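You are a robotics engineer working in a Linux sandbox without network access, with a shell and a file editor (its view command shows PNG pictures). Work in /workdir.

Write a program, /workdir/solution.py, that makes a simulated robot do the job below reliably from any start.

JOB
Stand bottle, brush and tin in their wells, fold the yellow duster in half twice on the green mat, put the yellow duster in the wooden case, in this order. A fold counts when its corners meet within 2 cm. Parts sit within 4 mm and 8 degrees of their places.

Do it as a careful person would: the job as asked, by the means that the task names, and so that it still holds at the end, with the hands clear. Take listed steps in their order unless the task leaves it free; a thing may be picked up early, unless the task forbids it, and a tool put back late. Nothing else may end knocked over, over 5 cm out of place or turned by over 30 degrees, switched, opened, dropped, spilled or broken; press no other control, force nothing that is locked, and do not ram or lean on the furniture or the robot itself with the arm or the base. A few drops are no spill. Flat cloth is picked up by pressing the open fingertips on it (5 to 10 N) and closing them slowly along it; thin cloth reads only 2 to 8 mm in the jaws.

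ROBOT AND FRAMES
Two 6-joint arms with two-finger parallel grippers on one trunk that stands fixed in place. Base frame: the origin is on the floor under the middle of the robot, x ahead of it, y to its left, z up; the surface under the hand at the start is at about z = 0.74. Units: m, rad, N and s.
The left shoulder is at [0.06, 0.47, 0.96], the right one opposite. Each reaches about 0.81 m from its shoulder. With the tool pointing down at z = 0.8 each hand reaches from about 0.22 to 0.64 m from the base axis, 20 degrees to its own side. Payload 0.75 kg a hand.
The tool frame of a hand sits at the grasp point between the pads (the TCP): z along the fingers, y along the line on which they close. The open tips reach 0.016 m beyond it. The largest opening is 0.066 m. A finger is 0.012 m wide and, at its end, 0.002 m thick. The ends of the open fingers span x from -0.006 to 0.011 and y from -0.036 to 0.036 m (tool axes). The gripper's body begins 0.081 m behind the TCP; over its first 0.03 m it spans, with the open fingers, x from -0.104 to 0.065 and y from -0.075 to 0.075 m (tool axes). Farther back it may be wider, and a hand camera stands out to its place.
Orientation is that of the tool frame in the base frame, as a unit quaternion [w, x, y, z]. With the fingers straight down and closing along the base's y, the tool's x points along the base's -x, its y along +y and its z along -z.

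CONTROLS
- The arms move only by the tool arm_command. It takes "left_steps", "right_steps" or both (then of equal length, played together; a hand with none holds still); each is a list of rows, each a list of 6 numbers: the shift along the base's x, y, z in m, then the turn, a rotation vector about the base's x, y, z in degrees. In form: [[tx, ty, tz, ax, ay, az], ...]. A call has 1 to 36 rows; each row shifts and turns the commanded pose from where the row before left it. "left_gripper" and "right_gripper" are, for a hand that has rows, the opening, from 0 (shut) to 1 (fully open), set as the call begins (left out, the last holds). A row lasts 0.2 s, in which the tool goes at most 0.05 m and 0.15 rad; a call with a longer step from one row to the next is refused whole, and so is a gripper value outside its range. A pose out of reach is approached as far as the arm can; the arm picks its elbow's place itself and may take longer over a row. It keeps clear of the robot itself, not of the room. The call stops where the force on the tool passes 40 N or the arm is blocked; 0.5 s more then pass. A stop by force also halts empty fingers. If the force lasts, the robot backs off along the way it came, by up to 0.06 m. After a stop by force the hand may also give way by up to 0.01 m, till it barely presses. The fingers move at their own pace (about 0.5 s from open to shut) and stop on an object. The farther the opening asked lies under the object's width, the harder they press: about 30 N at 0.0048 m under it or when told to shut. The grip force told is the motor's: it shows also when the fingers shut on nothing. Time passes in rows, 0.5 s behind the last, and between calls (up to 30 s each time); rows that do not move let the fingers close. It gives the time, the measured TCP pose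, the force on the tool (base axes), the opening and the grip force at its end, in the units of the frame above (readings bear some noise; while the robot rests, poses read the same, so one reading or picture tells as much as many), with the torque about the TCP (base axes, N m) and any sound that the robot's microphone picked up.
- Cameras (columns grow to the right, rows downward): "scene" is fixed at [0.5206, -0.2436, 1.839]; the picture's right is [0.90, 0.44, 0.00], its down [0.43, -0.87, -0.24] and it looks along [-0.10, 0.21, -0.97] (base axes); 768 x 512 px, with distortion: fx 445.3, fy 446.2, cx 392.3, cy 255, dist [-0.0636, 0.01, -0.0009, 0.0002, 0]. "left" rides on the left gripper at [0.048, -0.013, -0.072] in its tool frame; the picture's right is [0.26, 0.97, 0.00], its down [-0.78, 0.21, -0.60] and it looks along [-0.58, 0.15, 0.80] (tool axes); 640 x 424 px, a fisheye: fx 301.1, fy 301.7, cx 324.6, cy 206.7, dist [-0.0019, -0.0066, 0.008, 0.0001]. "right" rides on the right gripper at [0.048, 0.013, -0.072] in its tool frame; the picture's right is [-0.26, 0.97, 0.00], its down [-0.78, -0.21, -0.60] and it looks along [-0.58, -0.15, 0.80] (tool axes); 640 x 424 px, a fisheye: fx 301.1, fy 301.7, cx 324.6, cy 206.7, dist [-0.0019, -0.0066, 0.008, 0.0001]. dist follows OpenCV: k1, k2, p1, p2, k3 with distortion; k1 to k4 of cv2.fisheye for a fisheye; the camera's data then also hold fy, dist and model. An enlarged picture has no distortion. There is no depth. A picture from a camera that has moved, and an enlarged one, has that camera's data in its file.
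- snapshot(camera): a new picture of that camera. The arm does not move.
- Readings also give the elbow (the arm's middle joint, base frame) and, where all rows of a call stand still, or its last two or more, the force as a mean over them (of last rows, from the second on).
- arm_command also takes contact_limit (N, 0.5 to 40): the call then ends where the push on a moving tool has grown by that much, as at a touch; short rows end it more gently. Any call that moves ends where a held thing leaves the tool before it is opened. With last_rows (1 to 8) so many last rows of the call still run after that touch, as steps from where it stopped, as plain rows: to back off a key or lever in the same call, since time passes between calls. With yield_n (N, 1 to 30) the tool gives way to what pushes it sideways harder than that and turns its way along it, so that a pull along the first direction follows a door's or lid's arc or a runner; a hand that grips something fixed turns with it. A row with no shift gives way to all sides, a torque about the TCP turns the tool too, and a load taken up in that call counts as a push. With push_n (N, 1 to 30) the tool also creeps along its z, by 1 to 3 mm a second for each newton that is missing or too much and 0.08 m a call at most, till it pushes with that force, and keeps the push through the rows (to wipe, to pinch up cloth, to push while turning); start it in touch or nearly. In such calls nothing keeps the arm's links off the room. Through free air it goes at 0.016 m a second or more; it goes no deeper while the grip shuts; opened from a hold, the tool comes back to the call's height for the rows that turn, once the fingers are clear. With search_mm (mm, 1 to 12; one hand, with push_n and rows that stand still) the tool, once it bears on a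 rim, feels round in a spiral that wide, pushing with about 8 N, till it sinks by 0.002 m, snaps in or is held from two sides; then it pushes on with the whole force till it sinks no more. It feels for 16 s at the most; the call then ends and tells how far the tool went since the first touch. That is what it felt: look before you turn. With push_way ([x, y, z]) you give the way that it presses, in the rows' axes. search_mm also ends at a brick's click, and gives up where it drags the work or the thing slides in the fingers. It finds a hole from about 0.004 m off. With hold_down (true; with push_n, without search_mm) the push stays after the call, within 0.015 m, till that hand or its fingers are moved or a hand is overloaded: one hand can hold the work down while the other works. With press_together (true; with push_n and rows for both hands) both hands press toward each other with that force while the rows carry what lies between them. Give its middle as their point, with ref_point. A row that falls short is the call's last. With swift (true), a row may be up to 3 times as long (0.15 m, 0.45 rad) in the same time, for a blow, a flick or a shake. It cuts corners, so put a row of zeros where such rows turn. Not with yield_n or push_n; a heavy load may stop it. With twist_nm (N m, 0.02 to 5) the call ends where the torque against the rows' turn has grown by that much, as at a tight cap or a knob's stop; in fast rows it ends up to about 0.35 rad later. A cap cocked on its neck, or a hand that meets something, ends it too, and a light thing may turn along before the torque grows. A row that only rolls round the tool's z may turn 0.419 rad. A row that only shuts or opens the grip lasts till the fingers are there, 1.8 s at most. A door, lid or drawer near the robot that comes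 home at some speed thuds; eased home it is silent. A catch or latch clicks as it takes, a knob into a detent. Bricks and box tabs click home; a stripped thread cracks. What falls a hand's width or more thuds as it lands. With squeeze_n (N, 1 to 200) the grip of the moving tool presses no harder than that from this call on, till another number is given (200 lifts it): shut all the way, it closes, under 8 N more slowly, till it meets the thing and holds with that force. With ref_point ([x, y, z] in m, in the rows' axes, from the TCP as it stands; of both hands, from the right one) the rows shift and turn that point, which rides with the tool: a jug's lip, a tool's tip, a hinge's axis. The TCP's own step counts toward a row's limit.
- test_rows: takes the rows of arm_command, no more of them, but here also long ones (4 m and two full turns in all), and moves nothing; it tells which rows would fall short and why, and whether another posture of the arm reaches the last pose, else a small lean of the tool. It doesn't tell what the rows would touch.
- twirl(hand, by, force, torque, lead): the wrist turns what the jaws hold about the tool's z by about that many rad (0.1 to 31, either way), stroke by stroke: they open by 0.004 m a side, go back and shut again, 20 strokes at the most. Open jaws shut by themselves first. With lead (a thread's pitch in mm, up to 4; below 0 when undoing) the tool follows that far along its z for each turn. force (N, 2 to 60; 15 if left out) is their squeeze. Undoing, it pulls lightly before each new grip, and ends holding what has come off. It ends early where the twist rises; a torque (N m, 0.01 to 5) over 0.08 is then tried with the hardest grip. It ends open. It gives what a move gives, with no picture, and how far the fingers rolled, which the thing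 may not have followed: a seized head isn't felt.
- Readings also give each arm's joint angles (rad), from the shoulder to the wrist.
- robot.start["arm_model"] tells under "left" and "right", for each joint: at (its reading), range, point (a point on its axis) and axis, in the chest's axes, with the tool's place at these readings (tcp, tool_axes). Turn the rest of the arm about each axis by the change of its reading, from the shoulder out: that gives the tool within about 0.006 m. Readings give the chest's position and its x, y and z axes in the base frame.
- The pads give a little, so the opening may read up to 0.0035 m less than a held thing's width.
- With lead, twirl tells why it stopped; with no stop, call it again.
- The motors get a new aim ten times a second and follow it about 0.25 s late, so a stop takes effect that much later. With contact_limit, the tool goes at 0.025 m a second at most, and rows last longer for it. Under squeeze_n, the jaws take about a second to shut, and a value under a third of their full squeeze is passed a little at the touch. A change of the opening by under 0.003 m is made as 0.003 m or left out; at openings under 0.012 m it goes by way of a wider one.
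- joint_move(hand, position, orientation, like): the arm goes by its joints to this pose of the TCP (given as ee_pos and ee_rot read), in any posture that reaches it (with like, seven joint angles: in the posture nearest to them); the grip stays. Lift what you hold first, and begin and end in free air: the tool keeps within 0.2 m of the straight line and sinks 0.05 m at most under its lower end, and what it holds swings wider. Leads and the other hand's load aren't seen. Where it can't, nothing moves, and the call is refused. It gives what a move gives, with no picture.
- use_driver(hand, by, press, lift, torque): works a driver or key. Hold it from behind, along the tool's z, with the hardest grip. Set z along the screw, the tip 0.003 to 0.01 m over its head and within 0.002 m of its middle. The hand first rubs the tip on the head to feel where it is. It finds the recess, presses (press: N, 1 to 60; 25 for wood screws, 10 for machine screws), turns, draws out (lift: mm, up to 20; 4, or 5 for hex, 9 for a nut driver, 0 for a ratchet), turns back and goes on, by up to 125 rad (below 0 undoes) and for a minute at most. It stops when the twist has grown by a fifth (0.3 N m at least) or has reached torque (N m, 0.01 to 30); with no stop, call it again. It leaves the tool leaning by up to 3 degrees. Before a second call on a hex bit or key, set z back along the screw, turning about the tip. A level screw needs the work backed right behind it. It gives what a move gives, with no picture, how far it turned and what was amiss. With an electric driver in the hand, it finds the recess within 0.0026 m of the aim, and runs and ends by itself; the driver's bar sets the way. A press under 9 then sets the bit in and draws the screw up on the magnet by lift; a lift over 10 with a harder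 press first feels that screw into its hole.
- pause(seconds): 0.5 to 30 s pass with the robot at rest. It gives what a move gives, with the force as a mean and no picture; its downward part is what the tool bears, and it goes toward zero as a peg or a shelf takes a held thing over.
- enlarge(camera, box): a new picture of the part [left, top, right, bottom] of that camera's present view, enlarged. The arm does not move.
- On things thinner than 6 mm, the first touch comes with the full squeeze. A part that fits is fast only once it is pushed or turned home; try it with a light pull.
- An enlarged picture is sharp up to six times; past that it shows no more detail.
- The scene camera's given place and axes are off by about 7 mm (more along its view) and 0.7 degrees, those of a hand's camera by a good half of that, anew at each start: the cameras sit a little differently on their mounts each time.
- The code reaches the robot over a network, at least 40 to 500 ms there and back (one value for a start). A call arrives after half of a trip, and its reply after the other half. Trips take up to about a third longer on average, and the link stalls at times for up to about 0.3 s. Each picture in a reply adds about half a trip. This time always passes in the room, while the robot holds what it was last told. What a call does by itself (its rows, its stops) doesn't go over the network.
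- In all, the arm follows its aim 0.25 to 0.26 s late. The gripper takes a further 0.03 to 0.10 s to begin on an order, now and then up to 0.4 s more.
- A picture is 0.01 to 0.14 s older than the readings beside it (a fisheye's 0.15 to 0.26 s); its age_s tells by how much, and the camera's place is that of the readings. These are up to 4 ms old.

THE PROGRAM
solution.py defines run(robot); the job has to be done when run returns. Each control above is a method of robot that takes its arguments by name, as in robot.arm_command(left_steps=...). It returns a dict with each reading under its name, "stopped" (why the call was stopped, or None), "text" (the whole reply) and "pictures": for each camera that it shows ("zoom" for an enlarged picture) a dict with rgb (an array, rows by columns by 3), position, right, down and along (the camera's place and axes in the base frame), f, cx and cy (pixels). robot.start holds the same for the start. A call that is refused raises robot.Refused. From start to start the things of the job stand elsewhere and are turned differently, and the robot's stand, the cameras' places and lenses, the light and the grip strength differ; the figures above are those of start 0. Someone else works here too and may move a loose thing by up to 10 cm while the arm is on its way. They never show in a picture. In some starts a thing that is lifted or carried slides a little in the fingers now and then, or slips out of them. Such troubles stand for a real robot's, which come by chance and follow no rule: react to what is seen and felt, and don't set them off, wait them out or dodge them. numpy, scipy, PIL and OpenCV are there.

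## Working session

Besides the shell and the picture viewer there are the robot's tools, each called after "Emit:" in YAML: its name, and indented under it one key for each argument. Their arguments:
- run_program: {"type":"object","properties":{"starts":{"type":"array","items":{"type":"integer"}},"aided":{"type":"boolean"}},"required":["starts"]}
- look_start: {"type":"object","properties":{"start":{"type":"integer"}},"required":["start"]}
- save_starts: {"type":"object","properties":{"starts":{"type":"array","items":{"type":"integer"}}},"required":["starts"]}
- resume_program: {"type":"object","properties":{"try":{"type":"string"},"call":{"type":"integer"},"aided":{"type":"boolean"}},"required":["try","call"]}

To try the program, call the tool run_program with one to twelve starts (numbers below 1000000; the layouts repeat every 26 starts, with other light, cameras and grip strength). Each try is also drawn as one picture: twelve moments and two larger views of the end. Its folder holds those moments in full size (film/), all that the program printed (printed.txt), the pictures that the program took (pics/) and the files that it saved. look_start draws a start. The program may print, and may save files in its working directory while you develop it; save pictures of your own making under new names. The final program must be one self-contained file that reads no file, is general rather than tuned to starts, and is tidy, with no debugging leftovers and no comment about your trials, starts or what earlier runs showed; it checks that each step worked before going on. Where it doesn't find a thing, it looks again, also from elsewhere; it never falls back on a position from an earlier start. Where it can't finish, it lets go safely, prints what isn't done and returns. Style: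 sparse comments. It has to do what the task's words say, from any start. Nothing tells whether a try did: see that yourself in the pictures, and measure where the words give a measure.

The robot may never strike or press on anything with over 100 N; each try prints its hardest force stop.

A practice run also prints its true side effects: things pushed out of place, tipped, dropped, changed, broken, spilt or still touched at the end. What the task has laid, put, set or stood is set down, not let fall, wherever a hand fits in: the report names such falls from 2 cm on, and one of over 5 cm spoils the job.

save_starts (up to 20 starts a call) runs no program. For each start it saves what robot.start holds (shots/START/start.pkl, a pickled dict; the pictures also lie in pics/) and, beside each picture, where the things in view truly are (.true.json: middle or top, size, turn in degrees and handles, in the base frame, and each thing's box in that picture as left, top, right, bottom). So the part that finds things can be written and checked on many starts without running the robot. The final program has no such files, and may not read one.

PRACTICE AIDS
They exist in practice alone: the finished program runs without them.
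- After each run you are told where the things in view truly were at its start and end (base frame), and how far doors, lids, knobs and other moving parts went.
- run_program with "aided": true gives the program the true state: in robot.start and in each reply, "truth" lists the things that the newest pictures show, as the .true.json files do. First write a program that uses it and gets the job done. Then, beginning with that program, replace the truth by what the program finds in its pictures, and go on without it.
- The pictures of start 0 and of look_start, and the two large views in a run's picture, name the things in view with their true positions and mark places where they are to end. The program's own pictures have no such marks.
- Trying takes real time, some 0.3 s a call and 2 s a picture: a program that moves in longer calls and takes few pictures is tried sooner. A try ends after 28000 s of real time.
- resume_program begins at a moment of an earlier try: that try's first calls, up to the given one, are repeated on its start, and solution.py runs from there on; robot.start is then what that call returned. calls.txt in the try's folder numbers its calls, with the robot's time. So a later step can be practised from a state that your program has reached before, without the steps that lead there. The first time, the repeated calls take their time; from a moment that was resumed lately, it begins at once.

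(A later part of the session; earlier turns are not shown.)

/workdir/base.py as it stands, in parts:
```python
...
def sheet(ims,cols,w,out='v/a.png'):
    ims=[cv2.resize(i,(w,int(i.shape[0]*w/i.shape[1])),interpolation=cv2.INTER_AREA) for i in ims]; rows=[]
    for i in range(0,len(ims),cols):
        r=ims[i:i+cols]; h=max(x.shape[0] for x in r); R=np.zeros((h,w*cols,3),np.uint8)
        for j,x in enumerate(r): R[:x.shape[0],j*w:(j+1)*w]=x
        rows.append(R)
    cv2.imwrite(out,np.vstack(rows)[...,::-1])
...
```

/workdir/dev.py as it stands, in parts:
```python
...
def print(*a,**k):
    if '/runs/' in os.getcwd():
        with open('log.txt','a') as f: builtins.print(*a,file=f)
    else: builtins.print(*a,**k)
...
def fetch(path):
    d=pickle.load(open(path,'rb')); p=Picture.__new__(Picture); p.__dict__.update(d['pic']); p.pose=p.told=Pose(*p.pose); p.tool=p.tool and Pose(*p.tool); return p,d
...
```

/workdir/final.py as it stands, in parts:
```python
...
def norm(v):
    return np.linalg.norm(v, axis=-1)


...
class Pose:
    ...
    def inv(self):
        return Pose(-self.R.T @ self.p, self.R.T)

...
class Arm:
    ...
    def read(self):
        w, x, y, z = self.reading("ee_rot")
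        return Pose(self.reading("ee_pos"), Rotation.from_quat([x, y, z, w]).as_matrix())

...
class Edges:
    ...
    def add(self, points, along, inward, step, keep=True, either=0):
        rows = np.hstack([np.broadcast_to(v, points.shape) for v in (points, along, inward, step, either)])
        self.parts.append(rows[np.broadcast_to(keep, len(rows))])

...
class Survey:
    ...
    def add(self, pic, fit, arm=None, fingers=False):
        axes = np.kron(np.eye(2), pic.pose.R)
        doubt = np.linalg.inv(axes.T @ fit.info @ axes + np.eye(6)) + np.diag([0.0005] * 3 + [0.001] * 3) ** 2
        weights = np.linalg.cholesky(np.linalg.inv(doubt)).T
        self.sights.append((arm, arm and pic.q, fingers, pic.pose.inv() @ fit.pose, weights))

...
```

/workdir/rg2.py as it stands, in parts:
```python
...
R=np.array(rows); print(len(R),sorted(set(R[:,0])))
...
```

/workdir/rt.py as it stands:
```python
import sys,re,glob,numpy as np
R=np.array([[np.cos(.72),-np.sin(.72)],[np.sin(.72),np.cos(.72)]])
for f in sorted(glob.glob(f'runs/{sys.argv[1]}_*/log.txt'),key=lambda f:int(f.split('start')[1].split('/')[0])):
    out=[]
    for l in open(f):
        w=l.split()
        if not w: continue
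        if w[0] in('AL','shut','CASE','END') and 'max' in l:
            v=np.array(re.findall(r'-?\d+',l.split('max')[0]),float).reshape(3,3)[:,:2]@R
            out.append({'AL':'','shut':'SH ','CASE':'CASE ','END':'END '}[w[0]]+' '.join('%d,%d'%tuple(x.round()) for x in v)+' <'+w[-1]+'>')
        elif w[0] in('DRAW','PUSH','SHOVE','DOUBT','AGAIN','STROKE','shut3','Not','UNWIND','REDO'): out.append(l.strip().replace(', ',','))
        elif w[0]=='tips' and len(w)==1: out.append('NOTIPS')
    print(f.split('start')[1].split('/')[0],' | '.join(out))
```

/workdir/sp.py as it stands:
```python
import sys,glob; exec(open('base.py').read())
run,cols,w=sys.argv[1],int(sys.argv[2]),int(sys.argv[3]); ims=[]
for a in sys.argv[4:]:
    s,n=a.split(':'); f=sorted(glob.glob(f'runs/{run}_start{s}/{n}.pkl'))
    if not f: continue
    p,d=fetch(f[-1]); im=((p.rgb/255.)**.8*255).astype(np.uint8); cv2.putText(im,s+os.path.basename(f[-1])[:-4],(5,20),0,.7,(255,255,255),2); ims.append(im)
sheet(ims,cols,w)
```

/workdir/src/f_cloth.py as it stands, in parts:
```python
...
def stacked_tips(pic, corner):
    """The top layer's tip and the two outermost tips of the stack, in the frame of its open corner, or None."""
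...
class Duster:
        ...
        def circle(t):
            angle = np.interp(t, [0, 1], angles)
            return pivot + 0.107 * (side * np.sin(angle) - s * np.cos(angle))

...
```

```bash
cd /workdir && cat >> rg2.py <<'EOF'
D=np.array([[np.cos(.72),-np.sin(.72)],[np.sin(.72),np.cos(.72)]])
for run in sorted(set(R[:,0])):
    X=R[R[:,0]==run]; P=np.concatenate([X[:,12:].reshape(-1,3,2),np.zeros((len(X),1,2))],1)
    sp=np.linalg.norm(P[:,:,None]-P[:,None],axis=-1).max((1,2))
    print(int(run),X[0,2:4],'med',np.median(X[:,12:],0),'e1',X[:,4:8].mean(0).round(1),np.sort(sp).astype(int))
X=R[R[:,0]==146]; print(X[:,1:].astype(int))
EOF
python3 rg2.py | tail -32; python3 - <<'EOF'
import glob,re,numpy as np
for f in sorted(glob.glob('/workdir/runs/14[46]_*/log.txt')+glob.glob('/workdir/runs/135_*/log.txt')):
    t=open(f).read()
    m=re.search(r'dep .*',t); a=re.findall(r'astride (.*)',t[:m.start()])[-1]; sc=re.findall(r'scoop (.*)',t[:m.start()])[-1]
    seg=t[t.index('\nG '):m.start()]
    print(f[14:26],a,sc,'STOP' in seg,re.findall(r'land (.*)',seg)[-1],re.search(r'shift .*',t)[0],re.search(r'AL (.*) max',t)[1].replace(' ',''))
EOF
```

```text
 [134   6  12  28   9  -7  17   3  22  -2  -9   5  -5  -3 -77 -67  -4  -3]
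 [144 215  12  21   4  -5  -6  12  24   2 -17   8   1  -2 -16 -37  -1 -22]
 [146 211  15  25  -6 -14  -2   5  23   0 -16   9   0  12   1  -5 -48 -26]
 [146 212  15  25   2  -4   6   5  20  -1 -13   8  12  -1  -1 -20  -4 -32]
 [146 217  15  25   4  -5  -1  11  21   1 -13   6  18 -10   0 -24  -7 -34]]
mean [ 12.35  22.05   3.97  -5.92   4.14   7.47  21.16  -1.52 -10.65   5.71   2.09  -0.19   6.16  -0.39   3.57  -3.1 ]
sd [ 0.96  3.31  4.66  5.18  5.24  4.56  1.21  2.15  4.07  2.28  6.14  5.42  5.81  8.42  5.66 10.15]
Ax mean 2.1 sd 6.1 -> 3.7 Ax -0.18 Ay 0.64* Bx 0.15 By 0.52* dep0 -0.27 dep1 0.24 sh0 0.01 sh1 0.20
Ay mean -0.2 sd 5.4 -> 3.1 Ax -0.63* Ay 0.14 Bx -0.46* By -0.57* dep0 -0.13 dep1 0.09 sh0 0.10 sh1 -0.10
Bx mean 6.5 sd 5.5 -> 4.9 Ax 0.13 Ay -0.27 Bx -0.35* By -0.21 dep0 0.18 dep1 0.04 sh0 0.31 sh1 0.13
By mean -2.3 sd 7.3 -> 6.4 Ax 0.43* Ay 0.17 Bx -0.05 By -0.36 dep0 -0.21 dep1 0.29 sh0 1.33* sh1 1.57
Cx mean 3.9 sd 5.6 -> 5.1 Ax 0.49* Ay -0.33 Bx 0.18 By 0.08 dep0 0.38 dep1 -0.16 sh0 0.34 sh1 0.26
Cy mean -5.1 sd 8.8 -> 8.1 Ax 0.57* Ay 0.04 Bx 0.31 By -0.41 dep0 0.25 dep1 0.10 sh0 0.67 sh1 1.20
131 [12. 19.] med [ 1.  -1.   7.5  7.   4.   5.5] e1 [ 4.7 -5.1  3.8  6.8] [ 8 11 11 12 13 17 17 18 19 20 24 26]
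132 [12. 19.] med [ 4.5 -1.5  7.   4.5  3.   1.5] e1 [ 5.3 -4.8  4.9  8.3] [ 5  6  9 11 12 15 18 19 24 25 25 29]
133 [12. 19.] med [ 2.5 -2.   6.5 -1.5  4.  -1. ] e1 [ 4.7 -6.1  6.9  7.3] [ 7  7  9  9 10 12 13 16 22 22 27 31]
134 [12. 28.] med [  4.5   0.5   7.5 -10.    4.5 -12. ] e1 [ 5.2 -5.8  4.   8.3] [ 11  14  16  17  20  21  22  23  24  26  29 102]
135 [12. 24.] med [-1.   1.   6.5 -5.   4.5 -9. ] e1 [ 3.2 -7.8  4.2  6.8] [ 8 13 13 13 14 15 16 16 20 24 24 25]
144 [12. 21.] med [ 1.   2.5  4.5 -1.5  0.5 -7. ] e1 [ 2.2 -7.5  2.6  5.6] [ 4  7  9 13 13 14 15 16 16 17 24 40]
146 [15. 25.] med [  6.5  -2.   -0.5  -5.   -0.5 -14.5] e1 [ 1.8 -6.2  4.2  8. ] [10 14 15 15 18 20 21 26 26 34 34 61]
[[209  15  25   4  -5   6   8  22  -3  -8   4  -2  -1  -1  -1   0 -14]
 [211  15  25  -6 -14  -2   5  23   0 -16   9   0  12   1  -5 -48 -26]
 [212  15  25   2  -4   6   5  20  -1 -13   8  12  -1  -1 -20  -4 -32]
 [214  15  25   2 -15   0  -1  21  -4 -13   7  -7   1   7  -5   3 -10]
 [217  15  25   4  -5  -1  11  21   1 -13   6  18 -10   0 -24  -7 -34]
 [219  15  25   9   4   9  13  21  -5  -3   2  10  -7   9   3  15   0]
 [220  15  25  -1  -2  15  15  21  -4 -15  10  13  -4  -8  -2  -1  -3]
 [223  15  25   1  -9   6   6  22  -3 -12   5   1   4   3 -14   0 -22]
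 [224  15  25   0 -11   4   3  20  -5  -5   4  -3   5   5  -1   0  -4]
 [225  15  25   5  -3  -3   9  21  -5 -14   8   3  -3  -1  -6  -1 -20]
 [227  15  25   0  -5   2  14  21  -4 -17   9  15  -9  -8 -13 -11 -15]
 [229  15  25   2  -6   9   8  24   0 -17   9  12 -11  -3  -1   0   1]]
135_start0/l 0.00 0.51 ['-0:1.9'] False ['-0.0>-0.3 F8'] shift [-11, 5] [[1,-3,4],[8,-11,4],[8,-14,4]]
135_start13/ 0.00 0.51 ['1:2.1'] False ['1.0>0.9 F11'] shift [-13, 8] [[0,-1,0],[5,3,2],[0,13,5]]
135_start14/ 0.00 0.27 ['-1:2.1'] True ['-0.9>-1.4 F10'] shift [-13, 7] [[9,-7,3],[3,5,6],[5,5,7]]
135_start18/ 0.00 0.47 ['1:3.9'] False ['1.0>0.8 F8'] shift [-16, 8] [[-4,-2,5],[10,-8,4],[5,-11,4]]
135_start2/l 0.00 0.59 ['2:1.9'] True ['2.0>2.1 F15'] shift [-6, 4] [[-7,7,2],[8,0,7],[6,-3,7]]
135_start24/ 0.00 0.51 ['-1:2.4'] True ['-1.0>-1.0 F13'] shift [-10, 4] [[-1,-2,4],[3,-2,6],[4,-7,5]]
135_start28/ 0.00 0.59 ['2:2.1'] True ['1.4>1.6 F14'] shift [-4, 2] [[-1,10,0],[10,-1,16],[5,-14,7]]
135_start36/ 0.00 0.51 ['0:2.3'] True ['0.4>0.3 F12'] shift [-15, 8] [[-6,8,9],[3,-15,6],[0,-14,5]]
135_start39/ 0.00 0.51 ['1:1.9'] False ['1.1>1.2 F9'] shift [-7, 4] [[-7,3,0],[4,-11,6],[5,-13,6]]
135_start48/ 0.00 0.43 ['1:2.0'] True ['1.1>0.9 F12'] shift [-5, 2] [[-1,5,1],[11,-1,8],[4,-6,8]]
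135_start5/l 0.00 0.39 ['2:2.4'] False ['2.5>2.4 F12'] shift [-15, 8] [[3,-4,5],[8,-11,5],[3,-7,6]]
135_start7/l 0.00 0.55 ['1:2.2'] True ['0.6>0.6 F15'] shift [-11, 6] [[-2,3,4],[5,-11,14],[4,-22,5]]
144_start208 0.00 0.51 ['-1:1.8'] True ['-1.9>-1.8 F16'] shift [-7, 4] [[3,-3,5],[5,-2,6],[-2,-2,7]]
144_start210 0.00 0.51 ['3:2.2'] True ['2.7>2.7 F15'] shift [-14, 8] [[-2,3,0],[5,7,7],[-1,13,9]]
144_start213 0.00 0.43 ['2:2.4'] False ['2.1>1.7 F12'] shift [-15, 9] [[-5,5,1],[17,-5,6],[8,-7,4]]
144_start215 0.00 0.47 ['1:2.9'] True ['0.9>0.5 F12'] shift [-17, 8] [[1,-2,5],[-16,-37,8],[-1,-22,7]]
144_start216 0.00 0.51 ['-2:2.4'] False ['-2.1>-2.1 F14'] shift [-6, 2] [[1,4,0],[2,14,5],[-1,15,6]]
144_start218 0.00 0.51 ['1:2.4'] True ['0.8>0.8 F10'] shift [-16, 7] [[3,-1,0],[4,-2,6],[1,-2,7]]
144_start221 0.00 0.55 ['-0:3.1'] False ['0.5>-0.2 F7'] shift [-7, 3] [[5,6,2],[9,2,13],[2,-10,6]]
144_start222 0.00 0.47 ['-2:2.1'] True ['-1.9>-2.0 F14'] shift [-9, 5] [[6,-5,4],[6,-1,8],[6,-7,6]]
144_start226 0.00 0.51 ['0:2.1'] False ['0.6>0.5 F10'] shift [-6, 3] [[-9,2,4],[3,4,14],[4,-9,7]]
144_start228 0.00 0.31 ['0:2.3'] False ['0.2>0.2 F10'] shift [-16, 9] [[-6,0,1],[4,9,6],[0,9,6]]
144_start231 0.00 0.55 ['1:1.6'] False ['0.9>1.0 F13'] shift [-6, 4] [[-4,6,3],[2,-2,8],[-1,-8,7]]
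144_start233 0.00 0.43 ['-0:2.4'] True ['-1.3>-1.4 F13'] shift [-15, 7] [[6,4,4],[12,-11,6],[1,-8,6]]
146_start209 0.00 0.51 ['-1:2.1'] False ['-1.1>-1.1 F14'] shift [-8, 4] [[-2,-1,5],[-1,-1,15],[0,-14,6]]
146_start211 0.00 0.55 ['1:2.2'] False ['1.0>0.9 F11'] shift [-16, 9] [[0,12,3],[1,-5,12],[-48,-26,27]]
146_start212 0.00 0.51 ['1:2.1'] True ['0.3>0.2 F12'] shift [-13, 8] [[12,-1,4],[-1,-20,19],[-4,-32,11]]
146_start214 0.00 0.47 ['3:2.9'] False ['3.8>3.6 F12'] shift [-13, 7] [[-7,1,0],[7,-5,4],[3,-10,5]]
146_start217 0.00 0.47 ['0:2.0'] True ['-0.0>-0.1 F18'] shift [-13, 6] [[18,-10,8],[0,-24,16],[-7,-34,7]]
146_start219 0.00 0.51 ['2:2.2'] False ['2.0>1.9 F11'] shift [-3, 2] [[10,-7,2],[9,3,8],[15,0,7]]
146_start220 0.00 0.51 ['1:2.2'] False ['0.9>0.8 F11'] shift [-15, 10] [[13,-4,4],[-8,-2,3],[-1,-3,5]]
146_start223 0.00 0.51 ['2:2.0'] False ['1.7>1.6 F13'] shift [-12, 5] [[1,4,5],[3,-14,13],[0,-22,8]]
146_start224 0.00 0.51 ['0:1.6'] False ['0.5>0.4 F10'] shift [-5, 4] [[-3,5,5],[5,-1,9],[0,-4,8]]
146_start225 0.00 0.51 ['3:2.1'] False ['3.6>3.1 F17'] shift [-14, 8] [[3,-3,4],[-1,-6,12],[-1,-20,4]]
146_start227 0.00 0.51 ['4:2.2'] False ['3.1>3.0 F13'] shift [-17, 9] [[15,-9,2],[-8,-13,6],[-11,-15,6]]
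146_start229 0.00 0.47 ['-1:2.7'] False ['-1.3>-1.4 F13'] shift [-17, 9] [[12,-11,5],[-3,-1,5],[0,1,6]]
```

```bash
cd /workdir && for r in 120 121 122 123 124 125 126 127 128 129 130 131 132 133 134; do f=$(ls runs/${r}_*/solution.py | head -1); echo "== $r $(ls -d runs/${r}_* | wc -l) $(grep -E "aside" $f | grep -vE "ahead|below" | head -3 | tr -s ' ' | cut -c1-170 | tr '\n' ';')"; done; for r in 131 132 133; do python3 rt.py $r | cut -c1-260 | sed 's/ .*shut3/ shut3/' | cut -c1-120; echo; done
```

```text
== 120 1  def aside(self, *arms):; self.rig.aside(); def stow(self, k, yaw, case, aside=0.055, depth=0.026, tilt=0.17):;
== 121 1  def aside(self, *arms):; self.rig.aside(); def stow(self, k, yaw, case, aside=0.055, depth=0.026, tilt=0.17):;
== 122 12  def aside(self, *arms):; self.rig.aside(); for aside, depth in [(0.055, 0.024), (0.045, 0.024), (0.065, 0.022), (0.05, 0.027), (0.06, 0.02)]:;
== 123 12  def aside(self, *arms):; self.rig.aside(); for aside in (0, 0.06, -0.06, 0.11, -0.11):;
== 124 4  for aside in (0, 0.06, -0.06, 0.11, -0.11):; via = (start.p + end.p) / 2 + np.cross(UP, unit(end.p - start.p)) * aside; if slack(inverse(arm.side, way[1])) > 0.02 or not aside:;
== 125 4  for aside in (0, 0.06, -0.06, 0.11, -0.11):; via = (start.p + end.p) / 2 + np.cross(UP, unit(end.p - start.p)) * aside; if slack(inverse(arm.side, way[1])) > 0.02 or not aside:;
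== 126 12  for aside in (0, 0.06, -0.06, 0.11, -0.11):; via = (start.p + end.p) / 2 + np.cross(UP, unit(end.p - start.p)) * aside; if slack(inverse(arm.side, way[1])) > 0.02 or not aside:;
== 127 12  for aside in (0, 0.06, -0.06, 0.11, -0.11):; via = (start.p + end.p) / 2 + np.cross(UP, unit(end.p - start.p)) * aside; if slack(inverse(arm.side, way[1])) > 0.02 or not aside:;
== 128 1  for aside in (0, 0.06, -0.06, 0.11, -0.11):; via = (start.p + end.p) / 2 + np.cross(UP, unit(end.p - start.p)) * aside; if slack(inverse(arm.side, way[1])) > 0.02 or not aside:;
== 129 1  for aside in (0, 0.06, -0.06, 0.11, -0.11):; via = (start.p + end.p) / 2 + np.cross(UP, unit(end.p - start.p)) * aside; if slack(inverse(arm.side, way[1])) > 0.02 or not aside:;
== 130 1  for aside in (0, 0.06, -0.06, 0.11, -0.11):; via = (start.p + end.p) / 2 + np.cross(UP, unit(end.p - start.p)) * aside; if slack(inverse(arm.side, way[1])) > 0.02 or not aside:;
== 131 12  for aside in (0, 0.06, -0.06, 0.11, -0.11):; via = (start.p + end.p) / 2 + np.cross(UP, unit(end.p - start.p)) * aside; if slack(inverse(arm.side, way[1])) > 0.02 or not aside:;
== 132 12  rig, arm, aside = self.rig, self.rig.left, self.aside; trail = np.arctan2(-aside, 0.06); start, yaw = self.take_stack(edge + np.cross(UP, inward) * aside, inward);
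== 133 12  rig, arm, aside = self.rig, self.rig.left, self.aside; trail = np.arctan2(-aside, 0.06); start, yaw = self.take_stack(edge + np.cross(UP, inward) * aside, inward);
== 134 12  rig, arm, aside = self.rig, self.rig.left, self.aside; trail = np.arctan2(-aside, 0.06); start, yaw = self.take_stack(edge + np.cross(UP, inward) * aside, inward);
0 shut3 2.6 | -5,14 -6,25 -11,32 <34/37> | -1,10 1,19 -2,25 <25/30>
2 shut3 4.7 | 2,10 -1,1 -10,53 <53/53> | 3,-10 0,-24 -1,28 <52/52> | 2,-27 1,-45 3,4 <49/49> | 4,-42 -4,-52 7,-24 <52/52
3 shut3 7.9 | -3,-3 -1,14 0,29 <32/32> | -3,-26 0,-9 2,6 <33/33> | -6,-46 -1,-33 1,-20 <47/47> | -7,-49 -1,-33 3,-18 <49
5 shut3 2.7 | -6,27 19,22 16,38 <41/41> | -6,28 20,20 16,31 <35/35>
6 shut3 2.4 | 3,3 7,20 4,24 <25/25> | 6,-1 10,15 9,19 <21/21> | 5,-4 7,5 -9,-21 <31/78> | 8,-7 13,-2 -78,8 <92/112> | 8,
7 shut3 2.4 | 0,16 21,16 11,18 <27/27>
10 shut3 4.2 | 10,4 7,11 -6,24 <25/26> | 17,-6 20,0 8,13 <22/24> | 23,-11 27,-7 16,7 <28/31> | 27,-13 36,-13 25,1 <37/39
13 shut3 8.0 | 9,-9 -15,9 -21,33 <52/52> | 12,-17 -5,-7 -8,16 <39/40> | 12,-23 0,-24 3,-1 <26/28> | 3,-20 -1,-35 
14 shut3 2.5 | 1,2 1,18 -2,54 <54/54> | 0,-12 4,5 4,33 <44/45> | -3,-35 1,-18 7,9 <44/44> | -7,-43 1,-28 7,-7 <43/44> | 
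16 shut3 2.7 | 1,23 -9,19 -11,19 <23/24> | 3,23 -4,15 -4,15 <23/23>
22 shut3 2.7 | -1,-2 -2,1 -2,31 <33/33>
25 shut3 3.2 | 0,13 -7,41 -16,54 <55/58> | 2,17 -12,42 -27,71 <76/80> | 0,17 -15,42 -41,84 <94/100> | -6,23 -24,52 -58,9

0 shut3 2.4 | SH -3,1 18,-2 16,0 <22/22> | -2,4 21,4 14,14 <23/23>
2 shut3 2.1 | SH 4,-12 8,0 10,4 <17/17> | 4,-13 6,-1 8,29 <42/42>
3 shut3 7.6 | SH 0,-5 -2,1 -3,-2 <6/8> | 0,-1 3,8 7,11 <14/14>
5 shut3 2.2 | SH 0,7 19,-4 17,3 <22/23> | -1,8 16,2 10,14 <18/20>
7 shut3 1.8 | SH 10,-4 6,-9 -7,-5 <17/18> | 12,-8 6,-10 -2,22 <33/33>
10 shut3 8.0 | SH 2,-3 5,1 5,7 <10/11> | 3,4 5,14 8,18 <20/20>
13 shut3 2.1 | SH 11,-11 9,-1 -2,1 <17/18> | 7,-14 8,0 -4,13 <29/29>
14 shut3 1.6 | SH 9,-11 8,9 -2,22 <35/35> | 8,-9 13,10 6,51 <59/61>
16 shut3 3.2 | SH 0,-1 7,2 1,-5 <9/17> | 6,-4 14,10 10,23 <27/28>
22 shut3 2.9 | SH -6,0 -15,-28 -13,-13 <32/33> | -8,-3 -24,-21 -13,2 <32/34>
28 shut3 2.9 | SH 1,-16 18,4 14,-7 <26/26> | 3,-15 14,10 13,4 <27/27>
29 shut3 1.7 | SH 5,-7 5,1 2,5 <12/13> | 7,-9 9,-2 8,32 <40/40>

0 shut3 3.6 | SH -4,-9 5,7 6,7 <18/18> | -9,-6 -2,13 2,29 <35/36>
2 shut3 3.2 | SH 1,0 -2,-8 0,-4 <9/10> | 0,11 -3,10 -2,14 <14/16>
3 shut3 2.3 | SH 2,-8 -1,-7 -5,-1 <11/14> | 1,2 -2,7 -6,20 <21/24>
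5 shut3 2.4 | SH -4,1 5,2 16,29 <35/35> | -7,6 -1,16 14,53 <55/55>
7 shut3 3.2 | SH 7,5 5,-5 -1,2 <11/11> | 7,8 5,6 0,17 <17/18>
10 shut3 2.9 | SH 10,7 3,-4 -11,12 <22/24> | 8,14 -1,10 -13,31 <34/36>
13 shut3 2.9 | SH -2,-9 1,3 3,1 <12/13> | -6,-2 -1,10 4,15 <19/20>
14 shut3 2.8 | SH 0,-8 8,3 6,2 <13/13> | -4,0 5,13 5,16 <18/19>
16 shut3 2.7 | SH -5,4 -10,-8 -2,-1 <13/21> | -4,3 -13,0 1,11 <18/21>
22 shut3 5.0 | SH -3,-4 -9,2 -5,6 <10/11> | -5,0 -15,17 -9,24 <26/26>
28 shut3 2.9 | SH 8,-2 1,-11 1,-9 <12/13> | 8,4 -2,1 -2,2 <10/14>
29 shut3 2.6 | SH -1,-1 3,-7 3,-10 <10/14> | 1,2 0,4 1,4 <4/13>
```

```bash
cd /workdir && for r in 131 132 133 134; do f=$(ls runs/${r}_*/solution.py | head -1); echo "== $r"; grep -E "d\.aside|d\.depths|d\.high|d\.thick" $f; done; sed -n '/def stow/,/def s[a-z_]*(/p' $(ls runs/131_*/solution.py | head -1) | head -40; grep -h sweep runs/146_start219/log.txt runs/146_start227/log.txt runs/146_start209/log.txt; python3 sp.py 146 6 320 219:al2 227:al3 217:al4 220:al2 225:al3 229:al2; ls runs/146_start219/film
```

```text
== 131
== 132
    d.aside=[0,.035][i%3>0]; d.lean=.17; print('V',d.aside)
== 133
    d.aside=0.01; d.lean=.25; d.depths=[(.022,.024),(.04,.042)][i%2]; d.thick=.005; print('V',d.depths[0])
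== 134
    d.aside=0.0; d.lean=.25; d.depths=(.022,.024,.02); d.thick=.005
    def stow(self, edge, inward, case):
        """Draw the duster by its folded edge over the wall into the case."""
        rig, arm = self.rig, self.rig.left
        self.take_stack(edge, inward)
        rig.where = [.45, .3, TABLE]  #dev
        way, middle = case.R[:, 1], case @ [-0.037, 0, 0]
        route = [(-0.22, 0.05, 0.45), (-0.12, 0.06, 0.45), (0.0, 0.06, 0.45), (0.045, 0.045, 0.35), (0.056, 0.016, 0.2)]
        arm.follow([self.clamp(middle + way * ahead + UP * high, -way, 0, lean) for ahead, high, lean in route], 0.015,
                   holding=True, rest=1)
        if arm.width < 0.0005:
            raise Trouble("the folded duster slipped out of the hand")
        arm.grip(0.018, 5)
        arm.follow([arm.aim + UP * 0.02, arm.aim + UP * 0.09], 0.01)
        return self.align(case @ Pose([0.03, -0.07, FLOOR + 0.004], rot_z(-np.pi / 2)))

    def push(self, point, by, yaw):
        """Slide the top layers along with the fingertips."""
        rig, arm, width = self.rig, self.rig.left, 0.014
        pose = arm.reach(point, tool_axes(yaw), width)
        rig.land({arm: pose}, {arm: 0.0012}, {arm: width})
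        goal = arm.tip + by
        for _ in range(3):
            left = (goal - arm.tip) * [1, 1, 0]
            if norm(left) > 0.002:
                rig.nudge({arm: left}, int(norm(left) / 0.004) + 1)
        rig.lift([arm], 0.03)

    def align(self, corner):
        """Bring the top tip over the others at the open corner. Returns how far the tips are seen to lie apart."""
        rig, arm, inward = self.rig, self.rig.left, corner.yaw - 3 * EIGHTH
        spread = np.inf
        for pushes_left in range(4, -1, -1):
            rig.travel({arm: arm.reach(corner @ [-0.03, -0.03, 0.06], tool_axes(inward, -0.25))}, grips={arm: FULL_OPEN}, rest=1)
            pic = arm.look()
            tips = stacked_tips(pic, corner)
            rig.where = corner.p; gaps(rig, 'AL', corner.yaw, ALL); self.n = getattr(self, 'n', 0) + 1; keep(pic, f'al{self.n}', true=getattr(rig, 'true', 0), corner=(corner.p, corner.R))  #dev
            if tips is None:
                print('tips None')  #dev
                corner = corner + corner.R @ [-0.01, -0.01, 0]
                continue
sweep 30 31 z1.9 in6 l-0.17 F16
sweep 24 23 z1.9 in8 l-0.20 F14
sweep 19 19 z2.1 in14 l-0.26 F15
sweep 13 11 z2.3 in19 l-0.31 F5
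sweep 8 8 z2.5 in21 l-0.31 F2
sweep 0 2 z2.4 in23 l-0.32 F8
sweep 30 30 z2.7 in6 l-0.16 F13
sweep 24 25 z2.8 in8 l-0.20 F16
sweep 19 18 z2.8 in14 l-0.26 F11
sweep 13 14 z3.1 in17 l-0.30 F9
sweep 8 7 z3.3 in19 l-0.31 F6
sweep 0 2 z3.4 in23 l-0.32 F8
sweep 30 30 z-1.0 in7 l-0.17 F12
sweep 24 24 z-0.7 in12 l-0.21 F2
sweep 19 19 z-0.9 in17 l-0.27 F10
sweep 13 13 z-0.7 in17 l-0.29 F3
sweep 8 7 z0.8 in18 l-0.30 F3
sweep 0 2 z0.2 in22 l-0.31 F5
00_0s.png
01_24s.png
02_50s.png
03_85s.png
04_107s.png
05_136s.png
06_171s.png
07_214s.png
08_264s.png
09_368s.png
10_466s.png
11_557s.png
```

View /workdir/v/a.png

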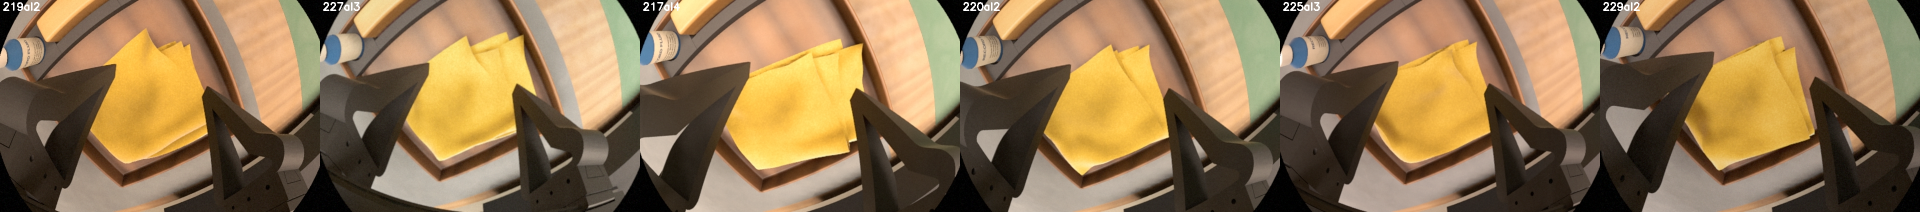

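```bash
cd /workdir && for r in 132 133; do for f in runs/${r}_*/log.txt; do s=$(echo $f | sed 's/.*start//;s/.log.txt//'); echo "$r $(grep '^V' $f) $(python3 rt.py $r | grep "^$s " | sed 's/ .*shut3/ shut3/' | cut -c1-100)"; done | sort; done; for s in 225 223 229 220; do echo $s $(grep -E "^(AL|tips|DRAW|shut3)" runs/146_start$s/log.txt | tr '\n' ' ' | sed 's/, /,/g' | cut -c1-700); done
```

```text
132 V 0 0 shut3 2.4 | SH -3,1 18,-2 16,0 <22/22> | -2,4 21,4 14,14 <23/23>
132 V 0 13 shut3 2.1 | SH 11,-11 9,-1 -2,1 <17/18> | 7,-14 8,0 -4,13 <29/29>
132 V 0 22 shut3 2.9 | SH -6,0 -15,-28 -13,-13 <32/33> | -8,-3 -24,-21 -13,2 <32/34>
132 V 0 5 shut3 2.2 | SH 0,7 19,-4 17,3 <22/23> | -1,8 16,2 10,14 <18/20>
132 V 0.035 10 shut3 8.0 | SH 2,-3 5,1 5,7 <10/11> | 3,4 5,14 8,18 <20/20>
132 V 0.035 14 shut3 1.6 | SH 9,-11 8,9 -2,22 <35/35> | 8,-9 13,10 6,51 <59/61>
132 V 0.035 16 shut3 3.2 | SH 0,-1 7,2 1,-5 <9/17> | 6,-4 14,10 10,23 <27/28>
132 V 0.035 2 shut3 2.1 | SH 4,-12 8,0 10,4 <17/17> | 4,-13 6,-1 8,29 <42/42>
132 V 0.035 28 shut3 2.9 | SH 1,-16 18,4 14,-7 <26/26> | 3,-15 14,10 13,4 <27/27>
132 V 0.035 29 shut3 1.7 | SH 5,-7 5,1 2,5 <12/13> | 7,-9 9,-2 8,32 <40/40>
132 V 0.035 3 shut3 7.6 | SH 0,-5 -2,1 -3,-2 <6/8> | 0,-1 3,8 7,11 <14/14>
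132 V 0.035 7 shut3 1.8 | SH 10,-4 6,-9 -7,-5 <17/18> | 12,-8 6,-10 -2,22 <33/33>
133 V 0.022 0 shut3 3.6 | SH -4,-9 5,7 6,7 <18/18> | -9,-6 -2,13 2,29 <35/36>
133 V 0.022 13 shut3 2.9 | SH -2,-9 1,3 3,1 <12/13> | -6,-2 -1,10 4,15 <19/20>
133 V 0.022 16 shut3 2.7 | SH -5,4 -10,-8 -2,-1 <13/21> | -4,3 -13,0 1,11 <18/21>
133 V 0.022 28 shut3 2.9 | SH 8,-2 1,-11 1,-9 <12/13> | 8,4 -2,1 -2,2 <10/14>
133 V 0.022 3 shut3 2.3 | SH 2,-8 -1,-7 -5,-1 <11/14> | 1,2 -2,7 -6,20 <21/24>
133 V 0.022 7 shut3 3.2 | SH 7,5 5,-5 -1,2 <11/11> | 7,8 5,6 0,17 <17/18>
133 V 0.04 10 shut3 2.9 | SH 10,7 3,-4 -11,12 <22/24> | 8,14 -1,10 -13,31 <34/36>
133 V 0.04 14 shut3 2.8 | SH 0,-8 8,3 6,2 <13/13> | -4,0 5,13 5,16 <18/19>
133 V 0.04 2 shut3 3.2 | SH 1,0 -2,-8 0,-4 <9/10> | 0,11 -3,10 -2,14 <14/16>
133 V 0.04 22 shut3 5.0 | SH -3,-4 -9,2 -5,6 <10/11> | -5,0 -15,17 -9,24 <26/26>
133 V 0.04 29 shut3 2.6 | SH -1,-1 3,-7 3,-10 <10/14> | 1,2 0,4 1,4 <4/13>
133 V 0.04 5 shut3 2.4 | SH -4,1 5,2 16,29 <35/35> | -7,6 -1,16 14,53 <55/55>
225 AL [[3,-3,4],[-1,-6,12],[-1,-20,4]] max 20/21 tips [-5,-22] [4,-7] [0,-3] DRAW y 18 0.25 AL [[3,-1,4],[-2,-2,8],[-7,-15,4]] max 16/17 tips [-54,-12] [4,-7] [3,-6] shut3 8.2 AL [[5,-6,9],[-18,4,6],[-22,-1,6]] max 28/28 tips [-14,-18] [18,-26] [9,-18]
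223 AL [[1,4,5],[3,-14,13],[0,-22,8]] max 26/26 tips [-60,-2] [3,2] [2,2] shut3 3.5 AL [[-1,11,4],[-17,1,8],[-23,0,9]] max 24/25 tips [-29,-14] [-6,0] [-6,0] DRAW x 21 0.25 AL [[-3,13,4],[-5,-4,9],[-5,-7,9]] max 20/21 tips [-10,-20] [-1,-10] [-5,3] DRAW y 20 0.25 AL [[-3,12,6],[-11,10,6],[-16,12,8]] max 20/22 tips [-18,1] [-2,-8] [-5,4] DRAW x 17 0.54 AL [[5,5,6],[0,2,5],[-4,3,7]] max 9/9 tips [-4,-9] [6,-4] [6,-3]
229 AL [[12,-11,5],[-3,-1,5],[0,1,6]] max 18/18 tips [1,-1] [12,-14] [1,-1] shut3 2.3 AL [[4,-15,12],[-14,-2,5],[-14,4,6]] max 26/27 tips [-16,-14] [7,-34] [0,-18] DRAW x 24 0.55 AL [[14,-27,13],[-1,-11,6],[2,-7,7]] max 30/33 tips [2,-26] [14,-46] [0,-17] DRAW y 18 0.38 AL [[14,-22,8],[-2,-9,1],[0,-3,1]] max 26/27 tips [-2,-18] [14,-38] [1,-16] DRAW y 12 0.40 AL [[13,-20,8],[-3,-5,1],[-2,3,1]] max 27/28 tips [-2,-12] [13,-35] [1,-14]
220 AL [[13,-4,4],[-8,-2,3],[-1,-3,5]] max 21/21 tips [1,-3] [16,-6] [2,-1] shut3 4.0 AL [[10,-3,8],[-22,7,0],[-24,15,3]] max 39/39 tips [-24,-6] [12,-25] [-22,-6] DRAW x 24 0.55 AL [[10,-2,6],[-11,2,3],[-4,1,6]] max 21/22 tips [-2,-18] [14,-22] [3,-20]
```

```bash
cd /workdir && cat base.py; cat > tp.py <<'EOF'
import sys,glob; exec(open('base.py').read())
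if len(sys.argv)>1 and sys.argv[1].endswith('.py'): exec(open(sys.argv[1]).read())
fs=sorted(f for r in (134,135,144,146) for f in glob.glob(f'runs/{r}_*/al*.pkl'))
errs=[];ims=[];seen=set()
for f in fs:
    p,d=fetch(f); c=Pose(*d['corner']); t=stacked_tips(p,c); k=c.inv()@d['true']
    if t is None: print(f,'None'); continue
    e=norm((t[0]-k[2])[:2]); errs.append(e)
    if e>.009:
        key=(f.split('/')[1],c.p[2]>.746)
        if key in seen and 'all' not in sys.argv: continue
        seen.add(key)
        rgb,marks,top=stacked_tips.dbg; im=np.ascontiguousarray(rgb.clip(0,255).astype(np.uint8))
        g=cv2.cvtColor(im,cv2.COLOR_RGB2GRAY).astype(np.float32); h=((g-cv2.GaussianBlur(g,(0,0),12))*8+128).clip(0,255).astype(np.uint8); h=np.dstack([h]*3); 
        im[marks]=im[marks]*.6
        for pt,col in [(k[0],(0,0,255)),(k[1],(0,255,0)),(k[2],(255,0,0)),(k[3],(0,0,0)),(t[0],(255,255,255))]:
            for q in (im,h): cv2.circle(q,(int(pt[1]/.0005+190),int(pt[0]/.0005+190)),3,col,1)
        cv2.putText(im,f[5:-4].replace('start',''),(3,272),0,.5,(255,255,255),1); ims.append(np.hstack([im,h]))
errs=np.array(errs); print(len(errs),'median %.1f'%(np.median(errs)*1e3),'>6:',(errs>.006).sum(),'>9:',(errs>.009).sum(),'>15:',(errs>.015).sum())
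if ims: sheet(ims[:20],4,500)
EOF
time python3 tp.py
```

```text
for _f in sorted(__import__('glob').glob('src/[a-y]_*.py'))+['dev.py']: exec(open('/workdir/'+_f).read())
np.set_printoptions(linewidth=200,suppress=True,precision=4)
def draw(pic,shape,pose,hidden=None,im=None,k=1):
    if im is None: im=cv2.resize(pic.rgb,None,fx=k,fy=k,interpolation=cv2.INTER_CUBIC)
    pts,uv,n,step=seen_edges(pic,shape,pose,hidden)
    if len(uv)==0: return im
    off=match_edges(cv2.GaussianBlur(pic.rgb.astype(np.float32),(0,0),.7),uv,n,step,2.5)
    for p,o in zip(uv,off): cv2.circle(im,tuple(np.round(((p+.5)*k-.5)*8).astype(int)),9,(0,255,255) if abs(o)<1 else (255,0,255),-1,cv2.LINE_AA,3)
    return im
def sheet(ims,cols,w,out='v/a.png'):
    ims=[cv2.resize(i,(w,int(i.shape[0]*w/i.shape[1])),interpolation=cv2.INTER_AREA) for i in ims]; rows=[]
    for i in range(0,len(ims),cols):
        r=ims[i:i+cols]; h=max(x.shape[0] for x in r); R=np.zeros((h,w*cols,3),np.uint8)
        for j,x in enumerate(r): R[:x.shape[0],j*w:(j+1)*w]=x
        rows.append(R)
    cv2.imwrite(out,np.vstack(rows)[...,::-1])
import glob
class A: pass
def replay(f):
    p,d=fetch(f); b=Bench.__new__(Bench); b.parts=all_parts(); b.n=0; b.case=Pose(*d['case']); b.arm=A(); b.arm.look=lambda:p
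    part=next(x for x in b.parts if x.name in os.path.basename(f))
    for x in b.parts[:b.parts.index(part)]: x.seated=True
    global keep; keep=lambda *a,**k:0
    c,h,seat=b.over_well(part,b.case,Pose(*d['hand'])); filled=[x.name for x in b.parts if x.seated]
    im=draw(p,lambda e:case_shape(e,filled),c or b.case,p.hidden); im=draw(p,part.shapes[0],part.pose,None,im=im); im[p.hidden>0]=im[p.hidden>0]*.8
    return b.info,im
def see(f):
    p,d=fetch(f); part=next(x for x in all_parts() if x.name in os.path.basename(f)); near=Pose(*d['near'])
    fit=part.fit(p,near,np.hstack([np.diag(level_spread(.007,.056)),sway(p,near,.003,.006)]))
    return draw(p,part.shapes[0],fit.pose,p.hidden)
217 median 6.2 >6: 115 >9: 54 >15: 31
real	0m7.070s
user	0m6.265s
sys	0m0.828s
```

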